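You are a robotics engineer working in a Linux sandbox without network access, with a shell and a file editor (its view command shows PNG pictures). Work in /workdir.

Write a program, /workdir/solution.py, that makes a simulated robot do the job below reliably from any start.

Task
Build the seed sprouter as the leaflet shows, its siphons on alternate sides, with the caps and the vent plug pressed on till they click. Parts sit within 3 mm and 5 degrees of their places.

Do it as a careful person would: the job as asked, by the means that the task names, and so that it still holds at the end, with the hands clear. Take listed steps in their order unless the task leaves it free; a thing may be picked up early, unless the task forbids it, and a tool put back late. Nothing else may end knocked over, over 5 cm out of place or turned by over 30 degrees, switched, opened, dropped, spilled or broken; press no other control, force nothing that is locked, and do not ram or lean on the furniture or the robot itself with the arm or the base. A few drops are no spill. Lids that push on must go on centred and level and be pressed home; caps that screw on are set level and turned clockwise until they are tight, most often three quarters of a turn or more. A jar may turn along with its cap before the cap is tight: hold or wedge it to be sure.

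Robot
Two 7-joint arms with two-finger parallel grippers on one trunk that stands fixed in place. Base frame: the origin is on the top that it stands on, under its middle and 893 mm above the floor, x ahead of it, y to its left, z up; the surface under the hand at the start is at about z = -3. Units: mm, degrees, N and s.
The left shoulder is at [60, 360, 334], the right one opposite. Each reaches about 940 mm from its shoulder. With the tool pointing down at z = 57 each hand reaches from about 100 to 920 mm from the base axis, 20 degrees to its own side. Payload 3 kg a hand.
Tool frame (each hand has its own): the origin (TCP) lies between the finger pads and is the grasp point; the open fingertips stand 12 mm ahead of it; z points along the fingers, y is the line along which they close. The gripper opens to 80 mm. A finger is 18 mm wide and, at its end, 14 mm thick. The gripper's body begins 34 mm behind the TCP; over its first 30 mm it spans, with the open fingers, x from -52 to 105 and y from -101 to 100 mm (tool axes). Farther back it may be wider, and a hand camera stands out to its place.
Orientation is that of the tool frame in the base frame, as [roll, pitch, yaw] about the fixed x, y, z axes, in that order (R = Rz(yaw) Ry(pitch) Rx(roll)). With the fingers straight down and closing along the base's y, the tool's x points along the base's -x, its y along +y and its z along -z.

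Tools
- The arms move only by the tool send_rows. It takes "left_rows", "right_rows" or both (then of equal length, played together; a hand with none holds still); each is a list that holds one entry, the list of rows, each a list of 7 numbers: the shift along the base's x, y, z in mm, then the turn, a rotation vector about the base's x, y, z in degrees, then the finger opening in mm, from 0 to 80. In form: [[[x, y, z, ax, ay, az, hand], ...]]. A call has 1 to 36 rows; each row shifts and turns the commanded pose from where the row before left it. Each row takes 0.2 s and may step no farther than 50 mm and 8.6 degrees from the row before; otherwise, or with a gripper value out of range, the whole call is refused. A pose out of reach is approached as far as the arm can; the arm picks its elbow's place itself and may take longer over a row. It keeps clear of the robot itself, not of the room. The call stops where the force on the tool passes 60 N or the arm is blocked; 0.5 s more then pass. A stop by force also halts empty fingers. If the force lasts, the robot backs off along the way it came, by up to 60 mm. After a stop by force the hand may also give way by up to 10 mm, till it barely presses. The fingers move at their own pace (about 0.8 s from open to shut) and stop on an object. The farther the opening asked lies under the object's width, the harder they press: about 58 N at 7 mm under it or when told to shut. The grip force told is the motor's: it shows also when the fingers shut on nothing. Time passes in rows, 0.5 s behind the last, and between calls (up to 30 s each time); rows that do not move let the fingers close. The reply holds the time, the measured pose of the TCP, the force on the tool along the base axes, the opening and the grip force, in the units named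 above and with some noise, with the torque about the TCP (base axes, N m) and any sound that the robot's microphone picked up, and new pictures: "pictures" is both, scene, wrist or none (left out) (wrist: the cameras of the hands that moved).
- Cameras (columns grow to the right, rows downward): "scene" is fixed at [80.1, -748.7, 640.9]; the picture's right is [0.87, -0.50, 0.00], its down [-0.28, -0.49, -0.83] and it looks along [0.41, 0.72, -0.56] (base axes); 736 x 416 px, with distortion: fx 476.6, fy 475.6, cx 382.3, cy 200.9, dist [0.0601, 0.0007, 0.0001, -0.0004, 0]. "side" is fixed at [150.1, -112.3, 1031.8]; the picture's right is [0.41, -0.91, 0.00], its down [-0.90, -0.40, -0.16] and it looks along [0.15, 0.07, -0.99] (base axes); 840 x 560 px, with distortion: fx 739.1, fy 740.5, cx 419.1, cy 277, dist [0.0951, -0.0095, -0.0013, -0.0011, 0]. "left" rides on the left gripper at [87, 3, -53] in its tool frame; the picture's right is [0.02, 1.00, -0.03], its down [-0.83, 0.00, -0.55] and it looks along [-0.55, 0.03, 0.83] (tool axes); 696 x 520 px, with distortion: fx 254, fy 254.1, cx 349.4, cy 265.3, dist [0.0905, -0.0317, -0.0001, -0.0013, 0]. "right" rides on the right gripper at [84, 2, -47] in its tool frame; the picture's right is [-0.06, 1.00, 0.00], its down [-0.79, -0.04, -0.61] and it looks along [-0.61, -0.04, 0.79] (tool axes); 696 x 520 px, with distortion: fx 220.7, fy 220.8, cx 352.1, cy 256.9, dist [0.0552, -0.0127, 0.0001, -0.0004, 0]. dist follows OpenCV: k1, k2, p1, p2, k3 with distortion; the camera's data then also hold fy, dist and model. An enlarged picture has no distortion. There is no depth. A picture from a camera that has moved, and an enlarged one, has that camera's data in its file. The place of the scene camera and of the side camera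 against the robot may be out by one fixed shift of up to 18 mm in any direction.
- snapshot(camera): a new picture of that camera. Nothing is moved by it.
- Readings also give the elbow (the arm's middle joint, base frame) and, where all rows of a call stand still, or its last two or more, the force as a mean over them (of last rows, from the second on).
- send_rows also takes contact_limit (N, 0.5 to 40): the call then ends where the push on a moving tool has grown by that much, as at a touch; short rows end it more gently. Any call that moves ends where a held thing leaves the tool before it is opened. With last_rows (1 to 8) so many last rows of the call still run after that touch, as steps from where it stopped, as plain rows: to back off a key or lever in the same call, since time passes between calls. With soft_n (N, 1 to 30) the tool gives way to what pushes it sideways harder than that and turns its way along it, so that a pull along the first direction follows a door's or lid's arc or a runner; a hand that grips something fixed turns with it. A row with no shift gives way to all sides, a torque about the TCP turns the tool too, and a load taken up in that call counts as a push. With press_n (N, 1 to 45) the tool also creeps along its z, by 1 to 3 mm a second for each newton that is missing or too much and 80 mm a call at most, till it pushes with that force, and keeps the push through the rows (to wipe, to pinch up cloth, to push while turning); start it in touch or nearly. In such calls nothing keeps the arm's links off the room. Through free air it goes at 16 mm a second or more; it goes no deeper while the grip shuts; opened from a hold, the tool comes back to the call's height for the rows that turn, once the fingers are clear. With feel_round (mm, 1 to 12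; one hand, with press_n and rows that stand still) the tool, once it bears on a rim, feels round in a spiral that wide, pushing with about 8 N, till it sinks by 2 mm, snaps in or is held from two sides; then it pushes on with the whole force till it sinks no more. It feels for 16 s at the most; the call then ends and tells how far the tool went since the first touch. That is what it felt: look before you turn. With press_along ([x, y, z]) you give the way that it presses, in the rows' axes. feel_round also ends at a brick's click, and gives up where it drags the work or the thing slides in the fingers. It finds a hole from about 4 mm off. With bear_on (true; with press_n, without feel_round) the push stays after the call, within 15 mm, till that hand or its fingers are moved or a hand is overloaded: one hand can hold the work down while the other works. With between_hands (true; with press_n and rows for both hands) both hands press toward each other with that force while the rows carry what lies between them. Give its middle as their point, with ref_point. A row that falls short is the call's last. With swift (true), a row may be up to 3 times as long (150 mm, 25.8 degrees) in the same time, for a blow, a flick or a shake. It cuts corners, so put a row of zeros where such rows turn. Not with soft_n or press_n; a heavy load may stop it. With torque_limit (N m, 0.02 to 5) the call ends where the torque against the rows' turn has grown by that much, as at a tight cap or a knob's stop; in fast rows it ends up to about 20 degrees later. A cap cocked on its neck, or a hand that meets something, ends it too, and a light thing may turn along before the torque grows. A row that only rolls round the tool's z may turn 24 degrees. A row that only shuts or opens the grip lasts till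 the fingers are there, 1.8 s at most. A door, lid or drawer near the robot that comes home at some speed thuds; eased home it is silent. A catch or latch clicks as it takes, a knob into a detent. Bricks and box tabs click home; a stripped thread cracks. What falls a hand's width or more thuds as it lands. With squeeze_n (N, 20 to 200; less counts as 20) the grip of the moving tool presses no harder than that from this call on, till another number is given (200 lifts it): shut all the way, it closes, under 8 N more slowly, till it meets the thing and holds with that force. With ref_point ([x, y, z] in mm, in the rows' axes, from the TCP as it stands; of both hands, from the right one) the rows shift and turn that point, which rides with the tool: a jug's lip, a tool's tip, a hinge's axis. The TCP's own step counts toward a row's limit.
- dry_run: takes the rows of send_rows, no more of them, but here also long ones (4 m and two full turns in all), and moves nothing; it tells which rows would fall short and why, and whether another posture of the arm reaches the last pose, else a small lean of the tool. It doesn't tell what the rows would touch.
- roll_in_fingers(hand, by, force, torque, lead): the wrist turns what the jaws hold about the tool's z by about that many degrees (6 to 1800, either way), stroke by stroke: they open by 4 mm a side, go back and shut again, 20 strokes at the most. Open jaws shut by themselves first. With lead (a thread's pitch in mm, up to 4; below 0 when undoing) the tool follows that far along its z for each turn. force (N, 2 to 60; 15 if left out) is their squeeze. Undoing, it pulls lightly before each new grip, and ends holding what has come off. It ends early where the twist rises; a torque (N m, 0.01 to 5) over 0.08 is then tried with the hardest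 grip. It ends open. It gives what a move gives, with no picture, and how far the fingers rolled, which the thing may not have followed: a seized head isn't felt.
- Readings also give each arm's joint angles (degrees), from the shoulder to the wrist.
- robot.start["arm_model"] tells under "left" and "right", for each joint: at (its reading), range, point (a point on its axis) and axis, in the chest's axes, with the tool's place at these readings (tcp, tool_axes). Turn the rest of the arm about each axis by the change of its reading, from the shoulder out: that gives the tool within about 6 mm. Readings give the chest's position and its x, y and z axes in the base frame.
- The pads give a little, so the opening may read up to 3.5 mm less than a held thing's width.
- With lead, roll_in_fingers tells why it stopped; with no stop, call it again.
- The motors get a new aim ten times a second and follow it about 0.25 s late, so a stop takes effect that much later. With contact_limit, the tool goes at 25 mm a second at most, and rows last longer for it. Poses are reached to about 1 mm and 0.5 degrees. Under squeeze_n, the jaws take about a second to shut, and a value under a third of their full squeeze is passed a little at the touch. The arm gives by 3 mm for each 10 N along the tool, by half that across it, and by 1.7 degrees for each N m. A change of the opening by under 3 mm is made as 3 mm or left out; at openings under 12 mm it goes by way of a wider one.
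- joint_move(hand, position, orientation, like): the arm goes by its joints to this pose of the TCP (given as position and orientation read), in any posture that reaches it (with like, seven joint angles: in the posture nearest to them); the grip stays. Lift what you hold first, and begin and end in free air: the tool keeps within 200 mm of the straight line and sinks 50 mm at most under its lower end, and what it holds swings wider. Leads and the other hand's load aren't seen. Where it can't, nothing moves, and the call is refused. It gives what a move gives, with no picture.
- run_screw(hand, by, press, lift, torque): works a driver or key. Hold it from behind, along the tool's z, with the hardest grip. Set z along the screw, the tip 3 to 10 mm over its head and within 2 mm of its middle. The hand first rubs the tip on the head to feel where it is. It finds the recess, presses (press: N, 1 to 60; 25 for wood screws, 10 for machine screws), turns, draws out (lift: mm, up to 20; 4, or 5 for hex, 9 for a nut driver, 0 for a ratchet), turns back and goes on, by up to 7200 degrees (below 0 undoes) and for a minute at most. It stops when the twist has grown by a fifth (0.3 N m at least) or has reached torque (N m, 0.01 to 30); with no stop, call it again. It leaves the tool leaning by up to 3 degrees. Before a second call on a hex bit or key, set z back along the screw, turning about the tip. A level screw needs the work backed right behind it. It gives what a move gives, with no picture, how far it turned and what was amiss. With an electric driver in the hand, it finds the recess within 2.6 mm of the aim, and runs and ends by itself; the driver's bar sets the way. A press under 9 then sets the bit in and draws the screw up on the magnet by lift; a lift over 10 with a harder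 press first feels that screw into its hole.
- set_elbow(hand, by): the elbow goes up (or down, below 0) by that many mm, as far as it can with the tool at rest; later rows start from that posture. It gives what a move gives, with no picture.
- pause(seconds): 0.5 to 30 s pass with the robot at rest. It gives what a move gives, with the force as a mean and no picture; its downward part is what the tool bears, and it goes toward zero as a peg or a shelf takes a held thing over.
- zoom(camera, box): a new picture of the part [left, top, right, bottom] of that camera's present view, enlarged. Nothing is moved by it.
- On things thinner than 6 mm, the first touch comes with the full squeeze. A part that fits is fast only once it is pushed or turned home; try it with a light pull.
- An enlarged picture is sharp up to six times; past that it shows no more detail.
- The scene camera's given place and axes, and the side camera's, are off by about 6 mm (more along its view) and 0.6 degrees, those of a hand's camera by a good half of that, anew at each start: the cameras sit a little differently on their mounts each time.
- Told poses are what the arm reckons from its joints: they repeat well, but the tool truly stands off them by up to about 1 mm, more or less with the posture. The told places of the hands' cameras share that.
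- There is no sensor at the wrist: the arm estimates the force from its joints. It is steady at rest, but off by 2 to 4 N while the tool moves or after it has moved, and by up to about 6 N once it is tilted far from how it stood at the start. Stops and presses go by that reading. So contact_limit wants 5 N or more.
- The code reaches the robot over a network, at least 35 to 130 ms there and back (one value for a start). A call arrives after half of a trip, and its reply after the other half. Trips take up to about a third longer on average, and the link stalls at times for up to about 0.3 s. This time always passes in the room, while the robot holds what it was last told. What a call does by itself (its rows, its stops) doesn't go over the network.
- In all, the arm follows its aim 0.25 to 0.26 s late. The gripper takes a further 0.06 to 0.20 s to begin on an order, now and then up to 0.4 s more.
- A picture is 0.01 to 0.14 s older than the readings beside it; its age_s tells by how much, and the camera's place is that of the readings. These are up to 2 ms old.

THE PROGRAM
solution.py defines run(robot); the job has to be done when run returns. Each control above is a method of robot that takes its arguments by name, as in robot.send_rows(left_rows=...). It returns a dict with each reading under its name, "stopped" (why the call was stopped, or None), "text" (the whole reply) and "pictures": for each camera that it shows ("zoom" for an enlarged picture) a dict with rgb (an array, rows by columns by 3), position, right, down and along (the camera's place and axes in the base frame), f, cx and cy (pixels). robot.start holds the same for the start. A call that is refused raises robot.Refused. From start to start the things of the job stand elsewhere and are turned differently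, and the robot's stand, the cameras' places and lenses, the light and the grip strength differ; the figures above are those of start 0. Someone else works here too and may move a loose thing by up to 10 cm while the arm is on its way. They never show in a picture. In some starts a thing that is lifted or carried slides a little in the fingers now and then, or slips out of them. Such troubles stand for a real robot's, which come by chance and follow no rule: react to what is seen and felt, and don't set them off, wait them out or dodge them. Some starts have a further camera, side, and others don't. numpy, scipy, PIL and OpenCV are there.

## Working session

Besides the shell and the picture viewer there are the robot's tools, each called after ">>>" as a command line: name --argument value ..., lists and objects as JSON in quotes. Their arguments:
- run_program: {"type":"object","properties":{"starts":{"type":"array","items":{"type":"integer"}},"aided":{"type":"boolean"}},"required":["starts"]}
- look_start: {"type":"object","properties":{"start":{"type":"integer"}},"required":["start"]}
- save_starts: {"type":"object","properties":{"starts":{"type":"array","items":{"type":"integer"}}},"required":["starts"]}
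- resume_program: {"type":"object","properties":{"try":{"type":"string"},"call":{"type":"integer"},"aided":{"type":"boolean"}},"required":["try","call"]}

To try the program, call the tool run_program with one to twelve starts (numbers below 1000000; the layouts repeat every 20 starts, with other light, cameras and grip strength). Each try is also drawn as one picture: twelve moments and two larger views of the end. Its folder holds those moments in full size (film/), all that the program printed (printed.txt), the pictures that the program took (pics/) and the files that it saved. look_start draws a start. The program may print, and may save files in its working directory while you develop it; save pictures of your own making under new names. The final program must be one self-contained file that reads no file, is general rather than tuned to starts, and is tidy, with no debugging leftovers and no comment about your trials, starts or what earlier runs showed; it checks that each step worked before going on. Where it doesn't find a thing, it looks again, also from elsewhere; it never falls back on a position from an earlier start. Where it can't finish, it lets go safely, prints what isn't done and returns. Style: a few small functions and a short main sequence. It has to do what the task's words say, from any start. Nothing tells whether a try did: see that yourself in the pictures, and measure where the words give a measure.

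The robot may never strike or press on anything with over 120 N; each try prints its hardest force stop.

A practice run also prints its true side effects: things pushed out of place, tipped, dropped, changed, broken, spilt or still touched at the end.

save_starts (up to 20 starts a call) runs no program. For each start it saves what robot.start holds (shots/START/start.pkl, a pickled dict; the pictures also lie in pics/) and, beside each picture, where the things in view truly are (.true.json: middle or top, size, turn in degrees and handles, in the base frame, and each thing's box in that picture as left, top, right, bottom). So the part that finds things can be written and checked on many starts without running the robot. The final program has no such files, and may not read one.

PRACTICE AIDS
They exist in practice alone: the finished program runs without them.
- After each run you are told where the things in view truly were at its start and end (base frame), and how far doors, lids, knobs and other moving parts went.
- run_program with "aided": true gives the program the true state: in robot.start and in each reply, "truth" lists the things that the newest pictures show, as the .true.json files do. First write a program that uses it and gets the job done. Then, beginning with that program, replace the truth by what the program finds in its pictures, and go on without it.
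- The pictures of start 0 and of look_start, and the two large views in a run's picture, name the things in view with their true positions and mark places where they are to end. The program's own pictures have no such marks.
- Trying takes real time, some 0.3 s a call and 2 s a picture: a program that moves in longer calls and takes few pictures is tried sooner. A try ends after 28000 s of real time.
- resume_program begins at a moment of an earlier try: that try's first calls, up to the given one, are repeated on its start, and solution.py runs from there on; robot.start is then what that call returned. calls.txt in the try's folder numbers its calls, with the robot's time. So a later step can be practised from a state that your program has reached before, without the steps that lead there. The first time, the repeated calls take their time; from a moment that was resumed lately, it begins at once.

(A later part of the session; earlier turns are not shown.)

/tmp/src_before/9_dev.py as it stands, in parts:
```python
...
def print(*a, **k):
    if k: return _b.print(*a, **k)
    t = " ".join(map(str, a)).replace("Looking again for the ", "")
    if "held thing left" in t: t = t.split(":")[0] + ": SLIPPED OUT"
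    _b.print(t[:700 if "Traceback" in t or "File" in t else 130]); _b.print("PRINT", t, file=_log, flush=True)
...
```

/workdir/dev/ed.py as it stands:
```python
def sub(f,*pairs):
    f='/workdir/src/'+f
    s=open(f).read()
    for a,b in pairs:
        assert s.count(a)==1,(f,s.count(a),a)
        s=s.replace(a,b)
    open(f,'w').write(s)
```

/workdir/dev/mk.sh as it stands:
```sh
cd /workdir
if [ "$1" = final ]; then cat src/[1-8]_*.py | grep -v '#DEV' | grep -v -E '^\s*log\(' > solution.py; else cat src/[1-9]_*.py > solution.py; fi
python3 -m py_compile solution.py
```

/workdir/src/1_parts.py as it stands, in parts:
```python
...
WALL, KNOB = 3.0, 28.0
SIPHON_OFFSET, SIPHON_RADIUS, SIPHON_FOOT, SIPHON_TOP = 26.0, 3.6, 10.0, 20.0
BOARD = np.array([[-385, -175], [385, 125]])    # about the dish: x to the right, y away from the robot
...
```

```bash
cd /workdir && cat > solution.py <<'E'
def run(robot):
    r = robot.start
    print({k: v for k, v in r.items() if k in ("heard", "stopped", "left_position", "left_force")}, r["text"][:900])
E
grep -l -E "heard" runs/03[015]_*/log.txt | wc -l; grep -h -o -E "'heard': [^}]*" runs/0[23]*_*/log.txt | cut -c1-60 | sort | uniq -c | sort -rn | head -20
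```

```text
36
    286 'heard': 'snap'
     19 'heard': 'thud'
      1 'heard': 'snap', 'hardest press of base, trunk or arm so far
```

>>> resume_program --try "036_start41010" --call 278

```text
start 41010: the program ran to its end; ended at 467 s after 0 calls; force stops 0; side effects: sp bell2 is still touched; picture: runs/039_start41010/film.png
truly, at the start (base frame, mm): sprouting tier middle [358.0, 66.0, 17.0], turned 95.0 degrees; sprouting tier middle [359.0, 233.0, 17.0], turned 101.0 degrees; sprouting tier middle [374.0, -381.0, 17.0], turned 127.0 degrees; sprouter lid middle [377.0, -212.0, 12.0], turned 100.0 degrees; siphon cap middle [230.0, 137.0, 8.0], turned 36.0 degrees; siphon cap middle [251.0, 54.0, 8.0], turned 134.0 degrees; siphon cap middle [254.0, -235.0, 8.0], turned -55.0 degrees; vent plug middle [256.0, -372.0, 12.0], turned -88.0 degrees; sprouter leaflet middle [593.0, -43.0, 114.0], turned -85.0 degrees; drip dish middle [347.0, -66.0, 24.0], turned -88.0 degrees
truly, at the end (base frame, mm): sprouting tier middle [348.0, -67.0, 60.0], turned -87.0 degrees; sprouting tier middle [348.0, -66.0, 89.0], turned 93.0 degrees; sprouting tier middle [348.0, -67.0, 119.0], turned -87.0 degrees; sprouter lid middle [377.0, -212.0, 12.0], turned 100.0 degrees; siphon cap middle [349.0, -92.0, 121.0], turned -15.0 degrees; vent plug middle [256.0, -372.0, 12.0], turned -88.0 degrees; drip dish middle [348.0, -66.0, 24.0], turned -88.0 degrees; sprouter kit board middle [318.0, -67.0, 0.0], turned -88.0 degrees; sprouter leaflet middle [593.0, -43.0, 114.0], turned -85.0 degrees
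{'stopped': "stopped in row 13 (left hand): the force on the tool changed by as much as was asked; the commanded pose now lies on the row's line, as far along as the tool got", 'left_position': [350.2, -93.1, 141.9], 'left_force': [-0.4, -0.7, 2.4], 'heard': 'snap'} clock: 466.8
left_position: [350.2, -93.1, 141.9]
left_orientation: [-179.7, 0.1, 73.3]
left_force: [-0.4, -0.7, 2.4]
left_torque: [0.1, 0.07, 0.12]
left_grip_width: 0.0
left_gripper_force: 26.0
left_joint angles: [28.5, 17.5, 28.3, 129.4, -13.7, 36.0, -39.8]
left_elbow: [186.0, 247.1, 614.0]
right_position: [470.4, -469.7, 399.7]
right_orientation: [-179.9, -0.2, 179.8]
right_force: [-0.7, 0.5, 0.5]
right_torque: [-0.01, -0.13, 0.0]
right_grip_width: 79.9
right_gripper_force: 0.1
right_joint angles: [-14.1, -23.8, -0.7, 133.2, -0.5, 70.8, -14.4]
right_elbow: [8.9, -348.0, 656.3]
left joints allow a turn about the tool's z of: [200.0, -170.0]
chest position: [-0.1, -0.0, 334.0]
chest axes: [[1.0, 0.0, 0.0], [0.0, 1.0, 0.0], [0.0, 0.0, 1.0]]
heard: snap
stopped in row 13 (left hand): the force on the tool changed by as much as was asked; the commanded pose now lies on the row's line, as f
```

```bash
cd /workdir && cat > solution.py <<'E'
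def run(robot):
    r = robot.start
    h = min(("left","right"), key=lambda h: r[h+"_position"][2])
    def show(r):
        t = robot.snapshot(camera=h).get("truth") or []
        print(r[h+"_position"], r[h+"_force"], r.get("heard"), r.get("stopped"), [x.get("centre") for x in t if isinstance(x, dict) and ("cap" in x["name"] or "tier" in x["name"]) and x["centre"][2]>110])
        return r
    p0 = r[h+"_position"]
    for i in range(18):
        f, p = r[h+"_force"], r[h+"_position"]
        if f[2] > 45: break
        r = show(robot.send_rows(**{h+"_rows": [[[p0[0]-p[0]+.08*f[0],p0[1]-p[1]+.08*f[1],-2,0,0,0,0]]]}))
    show(robot.send_rows(**{h+"_rows": [[[0,0,5,0,0,0,0]]*10]}))
E
```

```text
(no output)
```

>>> resume_program --try "036_start41010" --call 278 --aided true

```text
start 41010: the program ran to its end; ended at 479 s after 24 calls; force stops 0; side effects: none; picture: runs/040_start41010/film.png
truly, at the start (base frame, mm): sprouting tier middle [358.0, 66.0, 17.0], turned 95.0 degrees; sprouting tier middle [359.0, 233.0, 17.0], turned 101.0 degrees; sprouting tier middle [374.0, -381.0, 17.0], turned 127.0 degrees; sprouter lid middle [377.0, -212.0, 12.0], turned 100.0 degrees; siphon cap middle [230.0, 137.0, 8.0], turned 36.0 degrees; siphon cap middle [251.0, 54.0, 8.0], turned 134.0 degrees; siphon cap middle [254.0, -235.0, 8.0], turned -55.0 degrees; vent plug middle [256.0, -372.0, 12.0], turned -88.0 degrees; sprouter leaflet middle [593.0, -43.0, 114.0], turned -85.0 degrees; drip dish middle [347.0, -66.0, 24.0], turned -88.0 degrees
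truly, at the end (base frame, mm): sprouting tier middle [347.0, -65.0, 60.0], turned -88.0 degrees; sprouting tier middle [346.0, -64.0, 89.0], turned 93.0 degrees; sprouting tier middle [346.0, -63.0, 119.0], turned -87.0 degrees; sprouter lid middle [377.0, -212.0, 12.0], turned 100.0 degrees; siphon cap middle [346.0, -89.0, 121.0], turned -16.0 degrees; vent plug middle [256.0, -372.0, 12.0], turned -88.0 degrees; drip dish middle [347.0, -66.0, 24.0], turned -88.0 degrees; sprouter kit board middle [318.0, -67.0, 0.0], turned -88.0 degrees; sprouter leaflet middle [593.0, -43.0, 114.0], turned -85.0 degrees
[350.0, -93.0, 141.8] [0.4, -0.6, 5.5] None None [[348.0, -66.0, 119.0], [349.0, -92.0, 121.0]]
[350.2, -93.4, 141.8] [-1.6, 1.3, 10.7] None None [[348.0, -67.0, 119.0], [349.0, -93.0, 121.0]]
[350.3, -93.5, 141.7] [-1.2, 2.0, 14.9] None None [[348.0, -67.0, 119.0], [349.0, -93.0, 121.0]]
[350.3, -93.4, 141.7] [-0.9, 0.0, 18.4] None None [[348.0, -67.0, 119.0], [349.0, -93.0, 121.0]]
[350.3, -93.5, 141.6] [-1.9, 1.4, 23.4] None None [[348.0, -67.0, 119.0], [349.0, -93.0, 121.0]]
[350.3, -93.6, 141.6] [-0.8, 1.2, 27.2] None None [[348.0, -67.0, 119.0], [349.0, -93.0, 121.0]]
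[350.4, -93.6, 141.5] [-2.4, 0.6, 31.5] None None [[348.0, -67.0, 119.0], [349.0, -93.0, 121.0]]
[350.4, -93.6, 141.5] [-1.6, 0.6, 35.6] None None [[348.0, -67.0, 119.0], [349.0, -93.0, 121.0]]
[350.5, -93.6, 141.4] [-3.3, 0.0, 39.9] None None [[348.0, -67.0, 119.0], [349.0, -93.0, 121.0]]
[350.5, -93.6, 141.4] [-2.4, 0.1, 44.0] None None [[348.0, -67.0, 119.0], [349.0, -93.0, 121.0]]
[350.5, -93.6, 141.4] [-1.3, 0.2, 48.0] None None [[348.0, -67.0, 119.0], [349.0, -93.0, 121.0]]
[346.7, -87.9, 169.9] [-0.4, -1.1, -1.4] None None [[346.0, -63.0, 119.0], [346.0, -89.0, 121.0]]
```

```bash
cd /workdir && cat > solution.py <<'E'
def run(robot):
    h = "left"
    def go(rows):
        r = robot.send_rows(left_rows=[rows])
        t = robot.snapshot(camera=h).get("truth") or []
        print(r[h+"_position"], r[h+"_force"], r[h+"_grip_width"], r.get("heard"), r.get("stopped"), [x.get("centre") for x in t if isinstance(x, dict) and ("cap" in x["name"] or "tier" in x["name"]) and x["centre"][2]>110])
    go([[0,0,4,0,0,0,0]])
    go([[0,0,0,0,0,0,24]]*3)
    go([[0,0,-3,0,0,0,24]]*5)
    go([[0,0,0,0,0,0,0]]*3)
    go([[0,0,3,0,0,0,0]]*5)
E
```

```text
(no output)
```

>>> resume_program --try "036_start41010" --call 278 --aided true

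```text
start 41010: the program ran to its end; ended at 474 s after 10 calls; force stops 0; side effects: sp bell2 is still touched; picture: runs/041_start41010/film.png
truly, at the start (base frame, mm): sprouting tier middle [358.0, 66.0, 17.0], turned 95.0 degrees; sprouting tier middle [359.0, 233.0, 17.0], turned 101.0 degrees; sprouting tier middle [374.0, -381.0, 17.0], turned 127.0 degrees; sprouter lid middle [377.0, -212.0, 12.0], turned 100.0 degrees; siphon cap middle [230.0, 137.0, 8.0], turned 36.0 degrees; siphon cap middle [251.0, 54.0, 8.0], turned 134.0 degrees; siphon cap middle [254.0, -235.0, 8.0], turned -55.0 degrees; vent plug middle [256.0, -372.0, 12.0], turned -88.0 degrees; sprouter leaflet middle [593.0, -43.0, 114.0], turned -85.0 degrees; drip dish middle [347.0, -66.0, 24.0], turned -88.0 degrees
truly, at the end (base frame, mm): sprouting tier middle [348.0, -67.0, 60.0], turned -87.0 degrees; sprouting tier middle [348.0, -66.0, 89.0], turned 93.0 degrees; sprouting tier middle [348.0, -66.0, 134.0], turned -87.0 degrees; sprouter lid middle [377.0, -212.0, 12.0], turned 100.0 degrees; siphon cap middle [349.0, -92.0, 136.0], turned -15.0 degrees; vent plug middle [256.0, -372.0, 12.0], turned -88.0 degrees; drip dish middle [348.0, -66.0, 24.0], turned -88.0 degrees; sprouter kit board middle [318.0, -67.0, 0.0], turned -88.0 degrees; sprouter leaflet middle [593.0, -43.0, 114.0], turned -85.0 degrees
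[349.6, -92.6, 145.3] [0.0, -0.9, 0.7] 0.0 None None [[348.0, -66.0, 119.0], [349.0, -92.0, 121.0]]
[349.6, -92.6, 145.2] [-0.1, -0.8, 0.7] 24.1 None None [[348.0, -66.0, 119.0], [349.0, -92.0, 121.0]]
[350.0, -92.1, 130.5] [1.1, -0.7, 0.0] 24.1 None None [[348.0, -66.0, 119.0], [349.0, -92.0, 121.0]]
[350.0, -92.2, 130.5] [1.3, -0.9, 0.1] 16.0 None None [[348.0, -67.0, 119.0], [349.0, -93.0, 121.0]]
[349.6, -92.2, 145.8] [0.3, -1.3, -2.1] 16.0 None None [[348.0, -66.0, 134.0], [349.0, -92.0, 136.0]]
```

```bash
cd /workdir && python3 - <<'E'
import sys
sys.path.insert(0,'dev')
from ed import sub
sub('1_parts.py',("SIPHON_OFFSET, SIPHON_RADIUS, SIPHON_FOOT, SIPHON_TOP = 26.0, 3.6, 10.0, 20.0","SIPHON_OFFSET, SIPHON_FOOT = 26.0, 10.0"))
E
sh dev/mk.sh final; diff solution.py bak/solution_final_candidate.py; cp solution.py bak/solution_final_candidate.py; md5sum solution.py
```

```text
126c126
< SIPHON_OFFSET, SIPHON_FOOT = 26.0, 10.0
---
> SIPHON_OFFSET, SIPHON_RADIUS, SIPHON_FOOT, SIPHON_TOP = 26.0, 3.6, 10.0, 20.0
cc058d3ca54718fd016a4931ef0ca77a  solution.py
```

>>> run_program --starts '[52012,52013,52014,52015,52016,52017,52018,52019,63700,63701,63702,63703]'

```text
start 52012: the program ran to its end; ended at 638 s after 384 calls; force stops 0; side effects: none; picture: runs/042_start52012/film.png
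truly, at the start (base frame, mm): sprouting tier middle [374.0, 200.0, 19.0], turned 79.0 degrees; sprouting tier middle [303.0, -79.0, 19.0], turned 66.0 degrees; sprouting tier middle [391.0, 351.0, 19.0], turned -103.0 degrees; sprouter lid middle [248.0, -241.0, 14.0], turned -172.0 degrees; siphon cap middle [268.0, 274.0, 9.0], turned -90.0 degrees; siphon cap middle [250.0, 226.0, 9.0], turned -99.0 degrees; siphon cap middle [184.0, -79.0, 9.0], turned 96.0 degrees; vent plug middle [168.0, -182.0, 12.0], turned -29.0 degrees; misting bottle trigger middle [366.0, 628.0, 177.0], turned to -0.0 degrees (shut 0.0, open 20.0); sprouter leaflet middle [527.0, -89.0, 124.0], turned -100.0 degrees; misting bottle middle [338.0, 639.0, 107.0], turned 158.0 degrees; drip dish middle [317.0, 67.0, 25.0], turned -102.0 degrees; sprouter kit board middle [288.0, 74.0, 2.0], turned -102.0 degrees
truly, at the end (base frame, mm): sprouting tier middle [318.0, 67.0, 61.0], turned -102.0 degrees; sprouting tier middle [317.0, 67.0, 90.0], turned 78.0 degrees; sprouting tier middle [317.0, 66.0, 120.0], turned -102.0 degrees; sprouter lid middle [317.0, 67.0, 145.0], turned 168.0 degrees; siphon cap middle [312.0, 42.0, 62.0], turned -166.0 degrees; siphon cap middle [323.0, 92.0, 91.0], turned -178.0 degrees; siphon cap middle [312.0, 41.0, 121.0], turned -164.0 degrees; vent plug middle [317.0, 67.0, 160.0], turned -9.0 degrees
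truly, parts that move: misting bottle trigger turns from 0 (shut) to 20 (open) degrees: -0 at the start, -0 to -0 on the way, -0 at the end
The sprouter is built.

start 52013: the program ran to its end; ended at 671 s after 395 calls; force stops 0; side effects: none; picture: runs/042_start52013/film.png
truly, at the start (base frame, mm): sprouting tier middle [333.0, 255.0, 19.0], turned 103.0 degrees; sprouting tier middle [413.0, -338.0, 19.0], turned 62.0 degrees; sprouting tier middle [352.0, 113.0, 19.0], turned 110.0 degrees; sprouter lid middle [375.0, -199.0, 14.0], turned 97.0 degrees; siphon cap middle [210.0, 150.0, 9.0], turned -58.0 degrees; siphon cap middle [229.0, 76.0, 9.0], turned 119.0 degrees; siphon cap middle [251.0, -220.0, 9.0], turned 121.0 degrees; vent plug middle [257.0, -369.0, 12.0], turned -170.0 degrees; sprouter leaflet middle [551.0, 54.0, 119.0], turned -83.0 degrees; drip dish middle [341.0, -45.0, 25.0], turned -83.0 degrees; sprouter kit board middle [312.0, -49.0, 2.0], turned -83.0 degrees; misting bottle trigger middle [203.0, 500.0, 177.0], turned to -0.0 degrees (shut 0.0, open 20.0); misting bottle middle [173.0, 501.0, 107.0], turned 177.0 degrees
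truly, at the end (base frame, mm): sprouting tier middle [343.0, -46.0, 61.0], turned -83.0 degrees; sprouting tier middle [342.0, -46.0, 90.0], turned 97.0 degrees; sprouting tier middle [342.0, -47.0, 120.0], turned -83.0 degrees; sprouter lid middle [341.0, -46.0, 144.0], turned 97.0 degrees; siphon cap middle [346.0, -71.0, 62.0], turned -176.0 degrees; siphon cap middle [339.0, -20.0, 91.0], turned 33.0 degrees; siphon cap middle [345.0, -72.0, 120.0], turned -180.0 degrees; vent plug middle [341.0, -46.0, 160.0], turned -89.0 degrees; misting bottle trigger middle [203.0, 500.0, 177.0], turned to -0.0 degrees (shut 0.0, open 20.0); misting bottle middle [173.0, 501.0, 107.0], turned 177.0 degrees
truly, parts that move: misting bottle trigger turns from 0 (shut) to 20 (open) degrees: -0 at the start, -0 to -0 on the way, -0 at the end
The sprouter is built.

start 52014: the program ran to its end; ended at 615 s after 349 calls; force stops 0; side effects: none; picture: runs/042_start52014/film.png
truly, at the start (base frame, mm): sprouting tier middle [467.0, 400.0, 20.0], turned 85.0 degrees; sprouting tier middle [366.0, -21.0, 20.0], turned 83.0 degrees; sprouting tier middle [418.0, 241.0, 20.0], turned -10.0 degrees; sprouter lid middle [328.0, -179.0, 15.0], turned 132.0 degrees; siphon cap middle [311.0, 322.0, 11.0], turned -107.0 degrees; siphon cap middle [300.0, 265.0, 11.0], turned -36.0 degrees; siphon cap middle [251.0, -14.0, 11.0], turned 137.0 degrees; vent plug middle [222.0, -135.0, 13.0], turned -89.0 degrees; sprouter leaflet middle [596.0, 54.0, 124.0], turned -107.0 degrees; misting bottle trigger middle [432.0, 676.0, 179.0], turned to -0.0 degrees (shut 0.0, open 20.0); misting bottle middle [404.0, 688.0, 109.0], turned 157.0 degrees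; drip dish middle [370.0, 117.0, 27.0], turned -103.0 degrees; sprouter kit board middle [342.0, 124.0, 4.0], turned -103.0 degrees
truly, at the end (base frame, mm): sprouting tier middle [371.0, 117.0, 62.0], turned -104.0 degrees; sprouting tier middle [371.0, 117.0, 92.0], turned 76.0 degrees; sprouting tier middle [371.0, 116.0, 121.0], turned -104.0 degrees; sprouter lid middle [371.0, 116.0, 145.0], turned 166.0 degrees; siphon cap middle [365.0, 92.0, 63.0], turned -121.0 degrees; siphon cap middle [377.0, 142.0, 92.0], turned -100.0 degrees; siphon cap middle [365.0, 92.0, 122.0], turned 136.0 degrees; vent plug middle [371.0, 116.0, 161.0], turned -59.0 degrees; misting bottle middle [404.0, 688.0, 109.0], turned 157.0 degrees
truly, parts that move: misting bottle trigger turns from 0 (shut) to 20 (open) degrees: -0 at the start, -0 to -0 on the way, -0 at the end
The sprouter is built.

start 52015: the program ran to its end; ended at 698 s after 402 calls; force stops 0; side effects: none; picture: runs/042_start52015/film.png
truly, at the start (base frame, mm): sprouting tier middle [358.0, 128.0, 24.0], turned -27.0 degrees; sprouting tier middle [418.0, -351.0, 24.0], turned 174.0 degrees; sprouting tier middle [325.0, 276.0, 24.0], turned 93.0 degrees; sprouter lid middle [420.0, -179.0, 19.0], turned -17.0 degrees; siphon cap middle [249.0, 144.0, 14.0], turned -35.0 degrees; siphon cap middle [245.0, 99.0, 14.0], turned -28.0 degrees; siphon cap middle [313.0, -193.0, 14.0], turned -5.0 degrees; vent plug middle [312.0, -349.0, 19.0], turned -81.0 degrees; sprouter leaflet middle [608.0, -39.0, 126.0], turned -85.0 degrees; drip dish middle [368.0, -32.0, 30.0], turned -81.0 degrees; misting bottle trigger middle [210.0, 508.0, 182.0], turned to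 -0.0 degrees (shut 0.0, open 20.0); sprouter kit board middle [338.0, -37.0, 7.0], turned -81.0 degrees; misting bottle middle [180.0, 509.0, 112.0], turned 179.0 degrees
truly, at the end (base frame, mm): sprouting tier middle [369.0, -32.0, 67.0], turned -81.0 degrees; sprouting tier middle [369.0, -32.0, 97.0], turned 99.0 degrees; sprouting tier middle [369.0, -33.0, 126.0], turned -81.0 degrees; sprouter lid middle [368.0, -32.0, 151.0], turned -81.0 degrees; siphon cap middle [373.0, -58.0, 67.0], turned -55.0 degrees; siphon cap middle [365.0, -7.0, 97.0], turned -9.0 degrees; siphon cap middle [373.0, -58.0, 127.0], turned 55.0 degrees; vent plug middle [368.0, -32.0, 167.0], turned -61.0 degrees; misting bottle trigger middle [210.0, 508.0, 182.0], turned to -0.0 degrees (shut 0.0, open 20.0); misting bottle middle [180.0, 509.0, 112.0], turned 179.0 degrees
truly, parts that move: misting bottle trigger turns from 0 (shut) to 20 (open) degrees: -0 at the start, -0 to -0 on the way, -0 at the end
The sprouter is built.

start 52016: the program ran to its end; ended at 675 s after 378 calls; force stops 0; side effects: none; picture: runs/042_start52016/film.png
truly, at the start (base frame, mm): sprouting tier middle [373.0, -229.0, 21.0], turned -101.0 degrees; sprouting tier middle [368.0, 60.0, 21.0], turned 84.0 degrees; sprouting tier middle [367.0, 188.0, 21.0], turned 88.0 degrees; sprouter lid middle [364.0, -377.0, 16.0], turned -13.0 degrees; siphon cap middle [240.0, 121.0, 11.0], turned -80.0 degrees; siphon cap middle [251.0, 52.0, 11.0], turned -13.0 degrees; siphon cap middle [261.0, -238.0, 11.0], turned -77.0 degrees; vent plug middle [222.0, -370.0, 13.0], turned 48.0 degrees; sprouter leaflet middle [575.0, -155.0, 125.0], turned -93.0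 degrees; drip dish middle [345.0, -90.0, 27.0], turned -90.0 degrees; sprouter kit board middle [316.0, -89.0, 4.0], turned -90.0 degrees
truly, at the end (base frame, mm): sprouting tier middle [345.0, -89.0, 63.0], turned -91.0 degrees; sprouting tier middle [345.0, -89.0, 92.0], turned 89.0 degrees; sprouting tier middle [346.0, -90.0, 121.0], turned -91.0 degrees; sprouter lid middle [346.0, -91.0, 146.0], turned -1.0 degrees; siphon cap middle [344.0, -114.0, 63.0], turned -1.0 degrees; siphon cap middle [346.0, -64.0, 94.0], turned 6.0 degrees; siphon cap middle [345.0, -115.0, 122.0], turned -23.0 degrees; vent plug middle [346.0, -91.0, 161.0], turned 137.0 degrees; misting bottle trigger middle [279.0, 469.0, 179.0], turned to -0.0 degrees (shut 0.0, open 20.0); misting bottle middle [250.0, 475.0, 109.0], turned 170.0 degrees
truly, parts that move: misting bottle trigger turns from 0 (shut) to 20 (open) degrees: -0 at the start, -0 to -0 on the way, -0 at the end
The sprouter is built.

start 52017: the program ran to its end; ended at 609 s after 358 calls; force stops 0; side effects: none; picture: runs/042_start52017/film.png
truly, at the start (base frame, mm): sprouting tier middle [367.0, -275.0, 19.0], turned -27.0 degrees; sprouting tier middle [370.0, 53.0, 19.0], turned 65.0 degrees; sprouting tier middle [365.0, 201.0, 19.0], turned -104.0 degrees; sprouter lid middle [377.0, -420.0, 14.0], turned -89.0 degrees; siphon cap middle [257.0, 73.0, 10.0], turned -167.0 degrees; siphon cap middle [261.0, 30.0, 10.0], turned 154.0 degrees; siphon cap middle [265.0, -245.0, 10.0], turned 50.0 degrees; vent plug middle [252.0, -411.0, 14.0], turned -90.0 degrees; sprouter leaflet middle [578.0, -63.0, 118.0], turned -90.0 degrees; drip dish middle [356.0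, -107.0, 26.0], turned -90.0 degrees; sprouter kit board middle [326.0, -107.0, 2.0], turned -90.0 degrees
truly, at the end (base frame, mm): sprouting tier middle [356.0, -106.0, 62.0], turned -90.0 degrees; sprouting tier middle [356.0, -106.0, 92.0], turned 90.0 degrees; sprouting tier middle [356.0, -105.0, 122.0], turned -90.0 degrees; sprouter lid middle [356.0, -106.0, 147.0], turned 0.0 degrees; siphon cap middle [356.0, -132.0, 63.0], turned -88.0 degrees; siphon cap middle [357.0, -80.0, 92.0], turned 133.0 degrees; siphon cap middle [356.0, -131.0, 122.0], turned 109.0 degrees; vent plug middle [356.0, -106.0, 162.0], turned 99.0 degrees; misting bottle middle [253.0, 457.0, 107.0], turned 170.0 degrees
truly, parts that move: misting bottle trigger turns from 0 (shut) to 20 (open) degrees: -0 at the start, -0 to -0 on the way, -0 at the end
The sprouter is built.

start 52018: the program ran to its end; ended at 737 s after 437 calls; force stops 0; side effects: none; picture: runs/042_start52018/film.png
truly, at the start (base frame, mm): sprouting tier middle [377.0, -225.0, 25.0], turned 179.0 degrees; sprouting tier middle [335.0, 87.0, 25.0], turned -172.0 degrees; sprouting tier middle [311.0, 240.0, 25.0], turned 98.0 degrees; sprouter lid middle [382.0, -359.0, 20.0], turned -1.0 degrees; siphon cap middle [211.0, 105.0, 16.0], turned -55.0 degrees; siphon cap middle [212.0, 72.0, 16.0], turned 140.0 degrees; siphon cap middle [263.0, -228.0, 16.0], turned -16.0 degrees; vent plug middle [251.0, -353.0, 18.0], turned 37.0 degrees; sprouter leaflet middle [579.0, -32.0, 131.0], turned -83.0 degrees; drip dish middle [335.0, -57.0, 31.0], turned -82.0 degrees; sprouter kit board middle [306.0, -61.0, 8.0], turned -82.0 degrees
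truly, at the end (base frame, mm): sprouting tier middle [336.0, -58.0, 67.0], turned -82.0 degrees; sprouting tier middle [335.0, -57.0, 96.0], turned 98.0 degrees; sprouting tier middle [335.0, -57.0, 126.0], turned -82.0 degrees; sprouter lid middle [335.0, -57.0, 150.0], turned 8.0 degrees; siphon cap middle [340.0, -83.0, 68.0], turned -35.0 degrees; siphon cap middle [332.0, -32.0, 97.0], turned 40.0 degrees; siphon cap middle [338.0, -82.0, 126.0], turned 44.0 degrees; vent plug middle [335.0, -57.0, 166.0], turned -162.0 degrees; misting bottle trigger middle [192.0, 487.0, 183.0], turned to -0.0 degrees (shut 0.0, open 20.0); misting bottle middle [162.0, 488.0, 114.0], turned 178.0 degrees
truly, parts that move: misting bottle trigger turns from 0 (shut) to 20 (open) degrees: -0 at the start, -0 to -0 on the way, -0 at the end
Looking again for the plug: the left arm stopped in row 10 (left hand): the held thing left the tool; the commanded pose is now the measured one
The sprouter is built.

start 52019: the program ran to its end; ended at 694 s after 408 calls; force stops 0; side effects: none; picture: runs/042_start52019/film.png
truly, at the start (base frame, mm): sprouting tier middle [341.0, 215.0, 19.0], turned 77.0 degrees; sprouting tier middle [352.0, 59.0, 19.0], turned 95.0 degrees; sprouting tier middle [365.0, -257.0, 19.0], turned -102.0 degrees; sprouter lid middle [340.0, -401.0, 14.0], turned -70.0 degrees; siphon cap middle [221.0, 106.0, 9.0], turned 64.0 degrees; siphon cap middle [237.0, 34.0, 9.0], turned 104.0 degrees; siphon cap middle [238.0, -276.0, 9.0], turned 131.0 degrees; vent plug middle [249.0, -396.0, 14.0], turned -87.0 degrees; sprouter leaflet middle [570.0, -31.0, 116.0], turned -90.0 degrees
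truly, at the end (base frame, mm): sprouting tier middle [335.0, -94.0, 61.0], turned -87.0 degrees; sprouting tier middle [335.0, -94.0, 90.0], turned 93.0 degrees; sprouting tier middle [335.0, -94.0, 119.0], turned -88.0 degrees; sprouter lid middle [334.0, -93.0, 143.0], turned -88.0 degrees; siphon cap middle [336.0, -119.0, 61.0], turned 23.0 degrees; siphon cap middle [334.0, -69.0, 90.0], turned 64.0 degrees; siphon cap middle [336.0, -119.0, 120.0], turned 172.0 degrees; vent plug middle [334.0, -93.0, 159.0], turned 91.0 degrees; misting bottle trigger middle [232.0, 460.0, 177.0], turned to -0.0 degrees (shut 0.0, open 20.0); misting bottle middle [202.0, 463.0, 107.0], turned 173.0 degrees
truly, parts that move: misting bottle trigger turns from 0 (shut) to 20 (open) degrees: -0 at the start, -0 to -0 on the way, -0 at the end
Looking again for the orange tier: the orange tier is no longer where it was
The sprouter is built.

start 63700: the program ran to its end; ended at 715 s after 416 calls; force stops 0; side effects: none; picture: runs/042_start63700/film.png
truly, at the start (base frame, mm): sprouting tier middle [425.0, -354.0, 24.0], turned 74.0 degrees; sprouting tier middle [393.0, -183.0, 24.0], turned -159.0 degrees; sprouting tier middle [316.0, 273.0, 24.0], turned 95.0 degrees; sprouter lid middle [346.0, 120.0, 19.0], turned -173.0 degrees; siphon cap middle [231.0, 124.0, 14.0], turned 105.0 degrees; siphon cap middle [226.0, 91.0, 14.0], turned 44.0 degrees; siphon cap middle [284.0, -218.0, 14.0], turned -168.0 degrees; vent plug middle [323.0, -354.0, 17.0], turned 9.0 degrees; sprouter leaflet middle [565.0, -15.0, 124.0], turned -81.0 degrees; drip dish middle [350.0, -47.0, 30.0], turned -81.0 degrees; sprouter kit board middle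 [321.0, -52.0, 7.0], turned -81.0 degrees
truly, at the end (base frame, mm): sprouting tier middle [350.0, -46.0, 67.0], turned -81.0 degrees; sprouting tier middle [350.0, -47.0, 96.0], turned 99.0 degrees; sprouting tier middle [350.0, -46.0, 126.0], turned -81.0 degrees; sprouter lid middle [350.0, -47.0, 151.0], turned -171.0 degrees; siphon cap middle [354.0, -72.0, 67.0], turned 85.0 degrees; siphon cap middle [345.0, -21.0, 97.0], turned -35.0 degrees; siphon cap middle [354.0, -72.0, 127.0], turned -108.0 degrees; vent plug middle [350.0, -47.0, 167.0], turned 19.0 degrees; misting bottle trigger middle [188.0, 492.0, 182.0], turned to -0.0 degrees (shut 0.0, open 20.0); misting bottle middle [158.0, 492.0, 112.0], turned 179.0 degrees
truly, parts that move: misting bottle trigger turns from 0 (shut) to 20 (open) degrees: -0 at the start, -0 to -0 on the way, -0 at the end
Looking again for the green tier: the green tier is no longer where it was
The sprouter is built.

start 63701: the program ran to its end; ended at 647 s after 390 calls; force stops 0; side effects: none; picture: runs/042_start63701/film.png
truly, at the start (base frame, mm): sprouting tier middle [411.0, 169.0, 17.0], turned -82.0 degrees; sprouting tier middle [431.0, 329.0, 17.0], turned 73.0 degrees; sprouting tier middle [368.0, -132.0, 17.0], turned 86.0 degrees; sprouter lid middle [345.0, -268.0, 12.0], turned 178.0 degrees; siphon cap middle [304.0, 231.0, 7.0], turned 39.0 degrees; siphon cap middle [293.0, 187.0, 7.0], turned 126.0 degrees; siphon cap middle [227.0, -118.0, 7.0], turned 8.0 degrees; vent plug middle [211.0, -251.0, 11.0], turned -99.0 degrees; sprouter leaflet middle [594.0, 19.0, 119.0], turned -98.0 degrees; misting bottle middle [355.0, 602.0, 105.0], turned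 161.0 degrees; drip dish middle [363.0, 30.0, 23.0], turned -99.0 degrees; sprouter kit board middle [334.0, 35.0, 0.0], turned -99.0 degrees
truly, at the end (base frame, mm): sprouting tier middle [364.0, 30.0, 59.0], turned -100.0 degrees; sprouting tier middle [364.0, 30.0, 89.0], turned 81.0 degrees; sprouting tier middle [363.0, 30.0, 119.0], turned -99.0 degrees; sprouter lid middle [363.0, 30.0, 143.0], turned -99.0 degrees; siphon cap middle [360.0, 5.0, 60.0], turned 50.0 degrees; siphon cap middle [368.0, 56.0, 90.0], turned 58.0 degrees; siphon cap middle [359.0, 5.0, 119.0], turned 9.0 degrees; vent plug middle [363.0, 30.0, 159.0], turned -50.0 degrees; misting bottle middle [355.0, 602.0, 105.0], turned 161.0 degrees
truly, parts that move: misting bottle trigger turns from 0 (shut) to 20 (open) degrees: -0 at the start, -0 to -0 on the way, -0 at the end
The sprouter is built.

start 63702: the program ran to its end; ended at 672 s after 385 calls; force stops 0; side effects: none; picture: runs/042_start63702/film.png
truly, at the start (base frame, mm): sprouting tier middle [346.0, -332.0, 17.0], turned 179.0 degrees; sprouting tier middle [394.0, 84.0, 17.0], turned -76.0 degrees; sprouting tier middle [422.0, 224.0, 17.0], turned 17.0 degrees; sprouter lid middle [355.0, -194.0, 12.0], turned 8.0 degrees; siphon cap middle [273.0, 172.0, 8.0], turned -169.0 degrees; siphon cap middle [262.0, 114.0, 8.0], turned 81.0 degrees; siphon cap middle [210.0, -214.0, 8.0], turned -146.0 degrees; vent plug middle [214.0, -345.0, 12.0], turned 102.0 degrees; sprouter leaflet middle [598.0, -100.0, 119.0], turned -97.0 degrees; drip dish middle [352.0, -55.0, 24.0], turned -96.0 degrees; sprouter kit board middle [322.0, -51.0, 0.0], turned -96.0 degrees
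truly, at the end (base frame, mm): sprouting tier middle [353.0, -55.0, 60.0], turned -97.0 degrees; sprouting tier middle [353.0, -55.0, 90.0], turned 84.0 degrees; sprouting tier middle [353.0, -55.0, 120.0], turned -96.0 degrees; sprouter lid middle [352.0, -55.0, 145.0], turned -6.0 degrees; siphon cap middle [350.0, -80.0, 60.0], turned -68.0 degrees; siphon cap middle [356.0, -29.0, 90.0], turned 100.0 degrees; siphon cap middle [350.0, -81.0, 120.0], turned -126.0 degrees; vent plug middle [352.0, -55.0, 160.0], turned -178.0 degrees; misting bottle trigger middle [344.0, 508.0, 175.0], turned to -0.0 degrees (shut 0.0, open 20.0); misting bottle middle [315.0, 517.0, 105.0], turned 164.0 degrees
truly, parts that move: misting bottle trigger turns from 0 (shut) to 20 (open) degrees: -0 at the start, -0 to -0 on the way, -0 at the end
The sprouter is built.

start 63703: the program ran to its end; ended at 654 s after 381 calls; force stops 0; side effects: none; picture: runs/042_start63703/film.png
truly, at the start (base frame, mm): sprouting tier middle [432.0, -335.0, 17.0], turned -47.0 degrees; sprouting tier middle [401.0, -187.0, 17.0], turned 113.0 degrees; sprouting tier middle [329.0, 125.0, 17.0], turned 105.0 degrees; sprouter lid middle [297.0, 261.0, 12.0], turned 93.0 degrees; siphon cap middle [191.0, 143.0, 8.0], turned 97.0 degrees; siphon cap middle [213.0, 75.0, 8.0], turned 17.0 degrees; siphon cap middle [278.0, -225.0, 8.0], turned -60.0 degrees; vent plug middle [294.0, -328.0, 10.0], turned -68.0 degrees; sprouter leaflet middle [568.0, -25.0, 118.0], turned -77.0 degrees; drip dish middle [342.0, -36.0, 24.0], turned -77.0 degrees; sprouter kit board middle [314.0, -42.0, 0.0], turned -77.0 degrees
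truly, at the end (base frame, mm): sprouting tier middle [343.0, -35.0, 59.0], turned -77.0 degrees; sprouting tier middle [343.0, -35.0, 89.0], turned 103.0 degrees; sprouting tier middle [343.0, -35.0, 118.0], turned -77.0 degrees; sprouter lid middle [342.0, -35.0, 143.0], turned 103.0 degrees; siphon cap middle [349.0, -60.0, 60.0], turned -165.0 degrees; siphon cap middle [337.0, -10.0, 89.0], turned -63.0 degrees; siphon cap middle [349.0, -59.0, 119.0], turned -19.0 degrees; vent plug middle [342.0, -35.0, 158.0], turned -39.0 degrees
The sprouter is built.
```

```bash
cd /workdir && awk '$2>280 && $2<400 {printf "%s:%s:%s ", $1,$2,substr($4,1,4)}' runs/042_start52016/calls.txt; echo; python3 - <<'E'
import glob,re,numpy as np
np.set_printoptions(precision=1,suppress=True,linewidth=200)
for f in sorted(glob.glob('runs/03[015]_*/log.txt')):
    out=[]
    for l in open(f):
        w=l.split()
        if w and w[0]=='GAP' and w[1] in('cap','plug'):
            v=[float(x) for x in re.findall(r'-?\d+\.?\d*',l)]
            out.append(f"| {w[1][0]} gap{v[2]:.1f} c{int(v[6])}")
        if w and w[0]=='PRESSED':
            v=[float(x) for x in re.findall(r'-?\d+\.?\d*',l)]
            out.append(f"dz{v[2]:.1f} F{v[-1]:.0f}")
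    print(f[5:19],*out)
E
```

```text
170:281.0:send 171:282.2:join 172:282.3:dry_ 173:285.1:send 174:287.7:send 175:287.8:zoom 176:290.4:send 177:292.8:send 178:293.5:join 179:297.1:send 180:300.5:send 181:300.6:zoom 182:302.2:send 183:303.8:send 184:306.2:send 185:306.2:zoom 186:307.9:send 187:307.9:zoom 188:309.4:send 189:312.5:send 190:312.6:zoom 191:314.0:send 192:317.0:send 193:318.2:send 194:319.6:send 195:321.1:send 196:324.5:send 197:326.1:send 198:326.2:zoom 199:329.4:send 200:331.8:send 201:333.1:send 202:336.4:send 203:337.3:send 204:339.1:send 205:342.3:send 206:344.2:send 207:344.3:zoom 208:347.0:send 209:349.5:send 210:350.4:join 211:350.7:dry_ 212:354.1:send 213:357.2:send 214:357.3:zoom 215:360.6:send 216:363.5:send 217:364.3:join 218:367.1:send 219:369.6:send 220:369.7:zoom 221:371.6:send 222:373.1:send 223:375.5:send 224:376.9:send 225:376.9:zoom 226:378.4:send 227:382.4:send 228:385.8:send 229:385.8:zoom 230:387.3:send 231:390.6:send 232:391.8:send 233:393.1:send 234:394.7:send 235:397.9:send 
030_start120/l | c gap0.8 c1 | c gap1.6 c0 dz-1.5 F35 | c gap1.5 c0 dz-1.6 F29 | p gap2.1 c0 dz-1.7 F19
030_start121/l | c gap1.8 c0 dz-1.4 F36 | c gap1.1 c0 dz-1.6 F39 | c gap1.4 c0 dz-2.0 F41 | p gap2.3 c0 dz-1.5 F17
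030_start122/l | c gap1.1 c0 dz0.0 F-0 | c gap1.2 c0 dz-1.7 F24 | c gap0.8 c0 dz-1.4 F22 | p gap1.9 c0 dz-1.6 F30
030_start123/l | c gap-0.5 c1 | c gap0.6 c0 dz-1.4 F27 | c gap0.9 c0 dz-1.6 F19 | p gap1.5 c0 dz-1.3 F16
030_start124/l | c gap0.6 c0 dz-1.9 F34 | c gap0.4 c0 dz-1.5 F44 | c gap0.5 c0 dz-1.8 F37 | p gap1.5 c0 dz-1.3 F17
030_start125/l | c gap1.1 c0 dz-1.7 F38 | c gap1.2 c0 dz-1.5 F37 | c gap1.1 c0 dz-1.3 F28 | p gap2.2 c0 dz-1.7 F18
030_start126/l | c gap0.9 c0 dz-1.8 F30 | c gap1.2 c0 dz-1.5 F38 | c gap0.3 c0 dz-1.5 F24 | p gap1.5 c1
030_start127/l | c gap1.2 c0 dz-1.2 F20 | c gap1.1 c0 dz-1.2 F26 | c gap-0.5 c1 | p gap1.1 c0 dz0.0 F1
030_start128/l | c gap-0.1 c1 | c gap1.1 c0 dz0.0 F0 | c gap1.2 c0 dz-1.7 F22 | p gap0.1 c1
030_start129/l | c gap-0.2 c1 | c gap-0.1 c1 | c gap-0.3 c1 | p gap1.2 c1
030_start130/l | c gap0.4 c1 | c gap-0.3 c1 | c gap0.1 c1 | p gap1.8 c0 dz-1.5 F21
030_start131/l | c gap0.1 c1 | c gap0.3 c1 | c gap0.2 c1 | p gap1.8 c0 dz-1.7 F30
031_start2012/ | c gap0.9 c0 dz-1.6 F29 | c gap0.3 c1 | c gap1.2 c0 dz-1.5 F24 | p gap2.5 c0 dz-1.5 F25
031_start2013/ | c gap0.6 c0 dz-1.4 F29 | c gap0.7 c0 dz-1.4 F22 | c gap1.2 c0 dz-1.7 F34 | p gap2.0 c0 dz-1.8 F37
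031_start2014/ | c gap0.7 c0 dz-1.2 F21 | c gap-0.8 c1 | c gap0.1 c0 dz0.0 F-0 | p gap1.7 c0 dz-1.3 F19
031_start2015/ | c gap0.2 c1 | c gap0.6 c1 | c gap0.5 c1 | p gap1.2 c1
031_start2016/ | c gap1.5 c0 dz-1.3 F32 | c gap1.4 c0 dz-1.6 F26 | c gap0.9 c0 dz-1.5 F31 | p gap1.5 c1
031_start2017/ | c gap1.3 c0 dz0.0 F-1 | c gap1.6 c0 dz-1.6 F32 | c gap1.3 c0 dz-1.3 F18 | p gap1.4 c0 dz-1.7 F38
031_start2018/ | c gap0.8 c0 dz-1.3 F37 | c gap1.2 c0 dz-1.5 F33 | c gap1.2 c0 dz-2.0 F33 | p gap2.2 c0 dz-1.4 F26
031_start2019/ | c gap1.2 c0 dz-1.5 F25 | c gap1.2 c0 dz0.0 F2 | c gap1.4 c0 dz-1.8 F35 | p gap1.3 c0 dz-1.3 F18
031_start2020/ | c gap-0.0 c1 | c gap0.0 c1 | c gap-0.3 c1 | p gap1.3 c0 dz-1.6 F28
031_start2021/ | c gap-0.3 c1 | c gap0.1 c1 | c gap-0.0 c1 | p gap1.5 c1
031_start2022/ | c gap0.7 c1 | c gap-0.5 c1 | c gap1.1 c0 dz-1.3 F17 | p gap1.9 c0 dz-1.6 F39
031_start2023/ | c gap0.4 c1 | c gap0.5 c1 | c gap-0.2 c1 | p gap1.7 c0 dz-1.6 F43
035_start30104 | c gap0.6 c1 | c gap0.6 c1 | c gap0.8 c1 | p gap2.8 c0 dz-1.5 F20
035_start30105 | c gap1.5 c0 dz-1.6 F40 | c gap1.4 c0 dz-1.5 F38 | c gap1.9 c0 dz-1.7 F36 | p gap2.2 c0 dz-1.2 F12
035_start30106 | c gap1.3 c0 dz-1.6 F14 | c gap0.5 c1 | c gap1.0 c1 | p gap1.6 c0 dz-1.7 F34
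035_start30107 | c gap1.5 c0 dz-1.6 F43 | c gap1.6 c0 dz-1.3 F40 | c gap1.2 c0 dz-1.8 F35 | p gap2.5 c0 dz-1.3 F13
035_start30108 | c gap0.8 c0 dz-1.5 F34 | c gap1.1 c0 dz-1.5 F39 | c gap1.5 c0 dz-1.8 F44 | p gap0.1 c1
035_start30109 | c gap0.6 c0 dz0.0 F1 | c gap1.5 c0 dz-1.2 F12 | c gap-0.5 c1 | p gap0.9 c0 dz-1.5 F37
035_start30110 | c gap1.6 c0 dz-1.7 F32 | c gap1.4 c0 dz-1.8 F39 | c gap1.4 c0 dz-2.0 F38 | p gap2.1 c0 dz-1.8 F27
035_start30111 | c gap1.5 c0 dz-1.5 F34 | c gap1.4 c0 dz-1.6 F40 | c gap1.9 c0 dz-1.6 F40 | p gap3.0 c0 dz-1.5 F38
035_start30112 | c gap0.2 c1 | c gap2.4 c1 | c gap1.3 c1 | p gap2.3 c0 dz-1.5 F25
035_start30113 | c gap-0.1 c1 | c gap0.1 c1 | c gap0.2 c1 | p gap2.4 c0 dz-1.5 F43
035_start30114 | c gap0.3 c0 dz-1.6 F36 | c gap-0.1 c0 dz-1.6 F31 | c gap0.6 c0 dz-1.6 F25 | p gap1.0 c0 dz-1.6 F39
035_start30115 | c gap2.3 c0 dz-1.5 F19 | c gap1.7 c0 dz-1.7 F37 | c gap1.9 c0 dz-1.4 F25 | p gap2.7 c0 dz-1.4 F17
```

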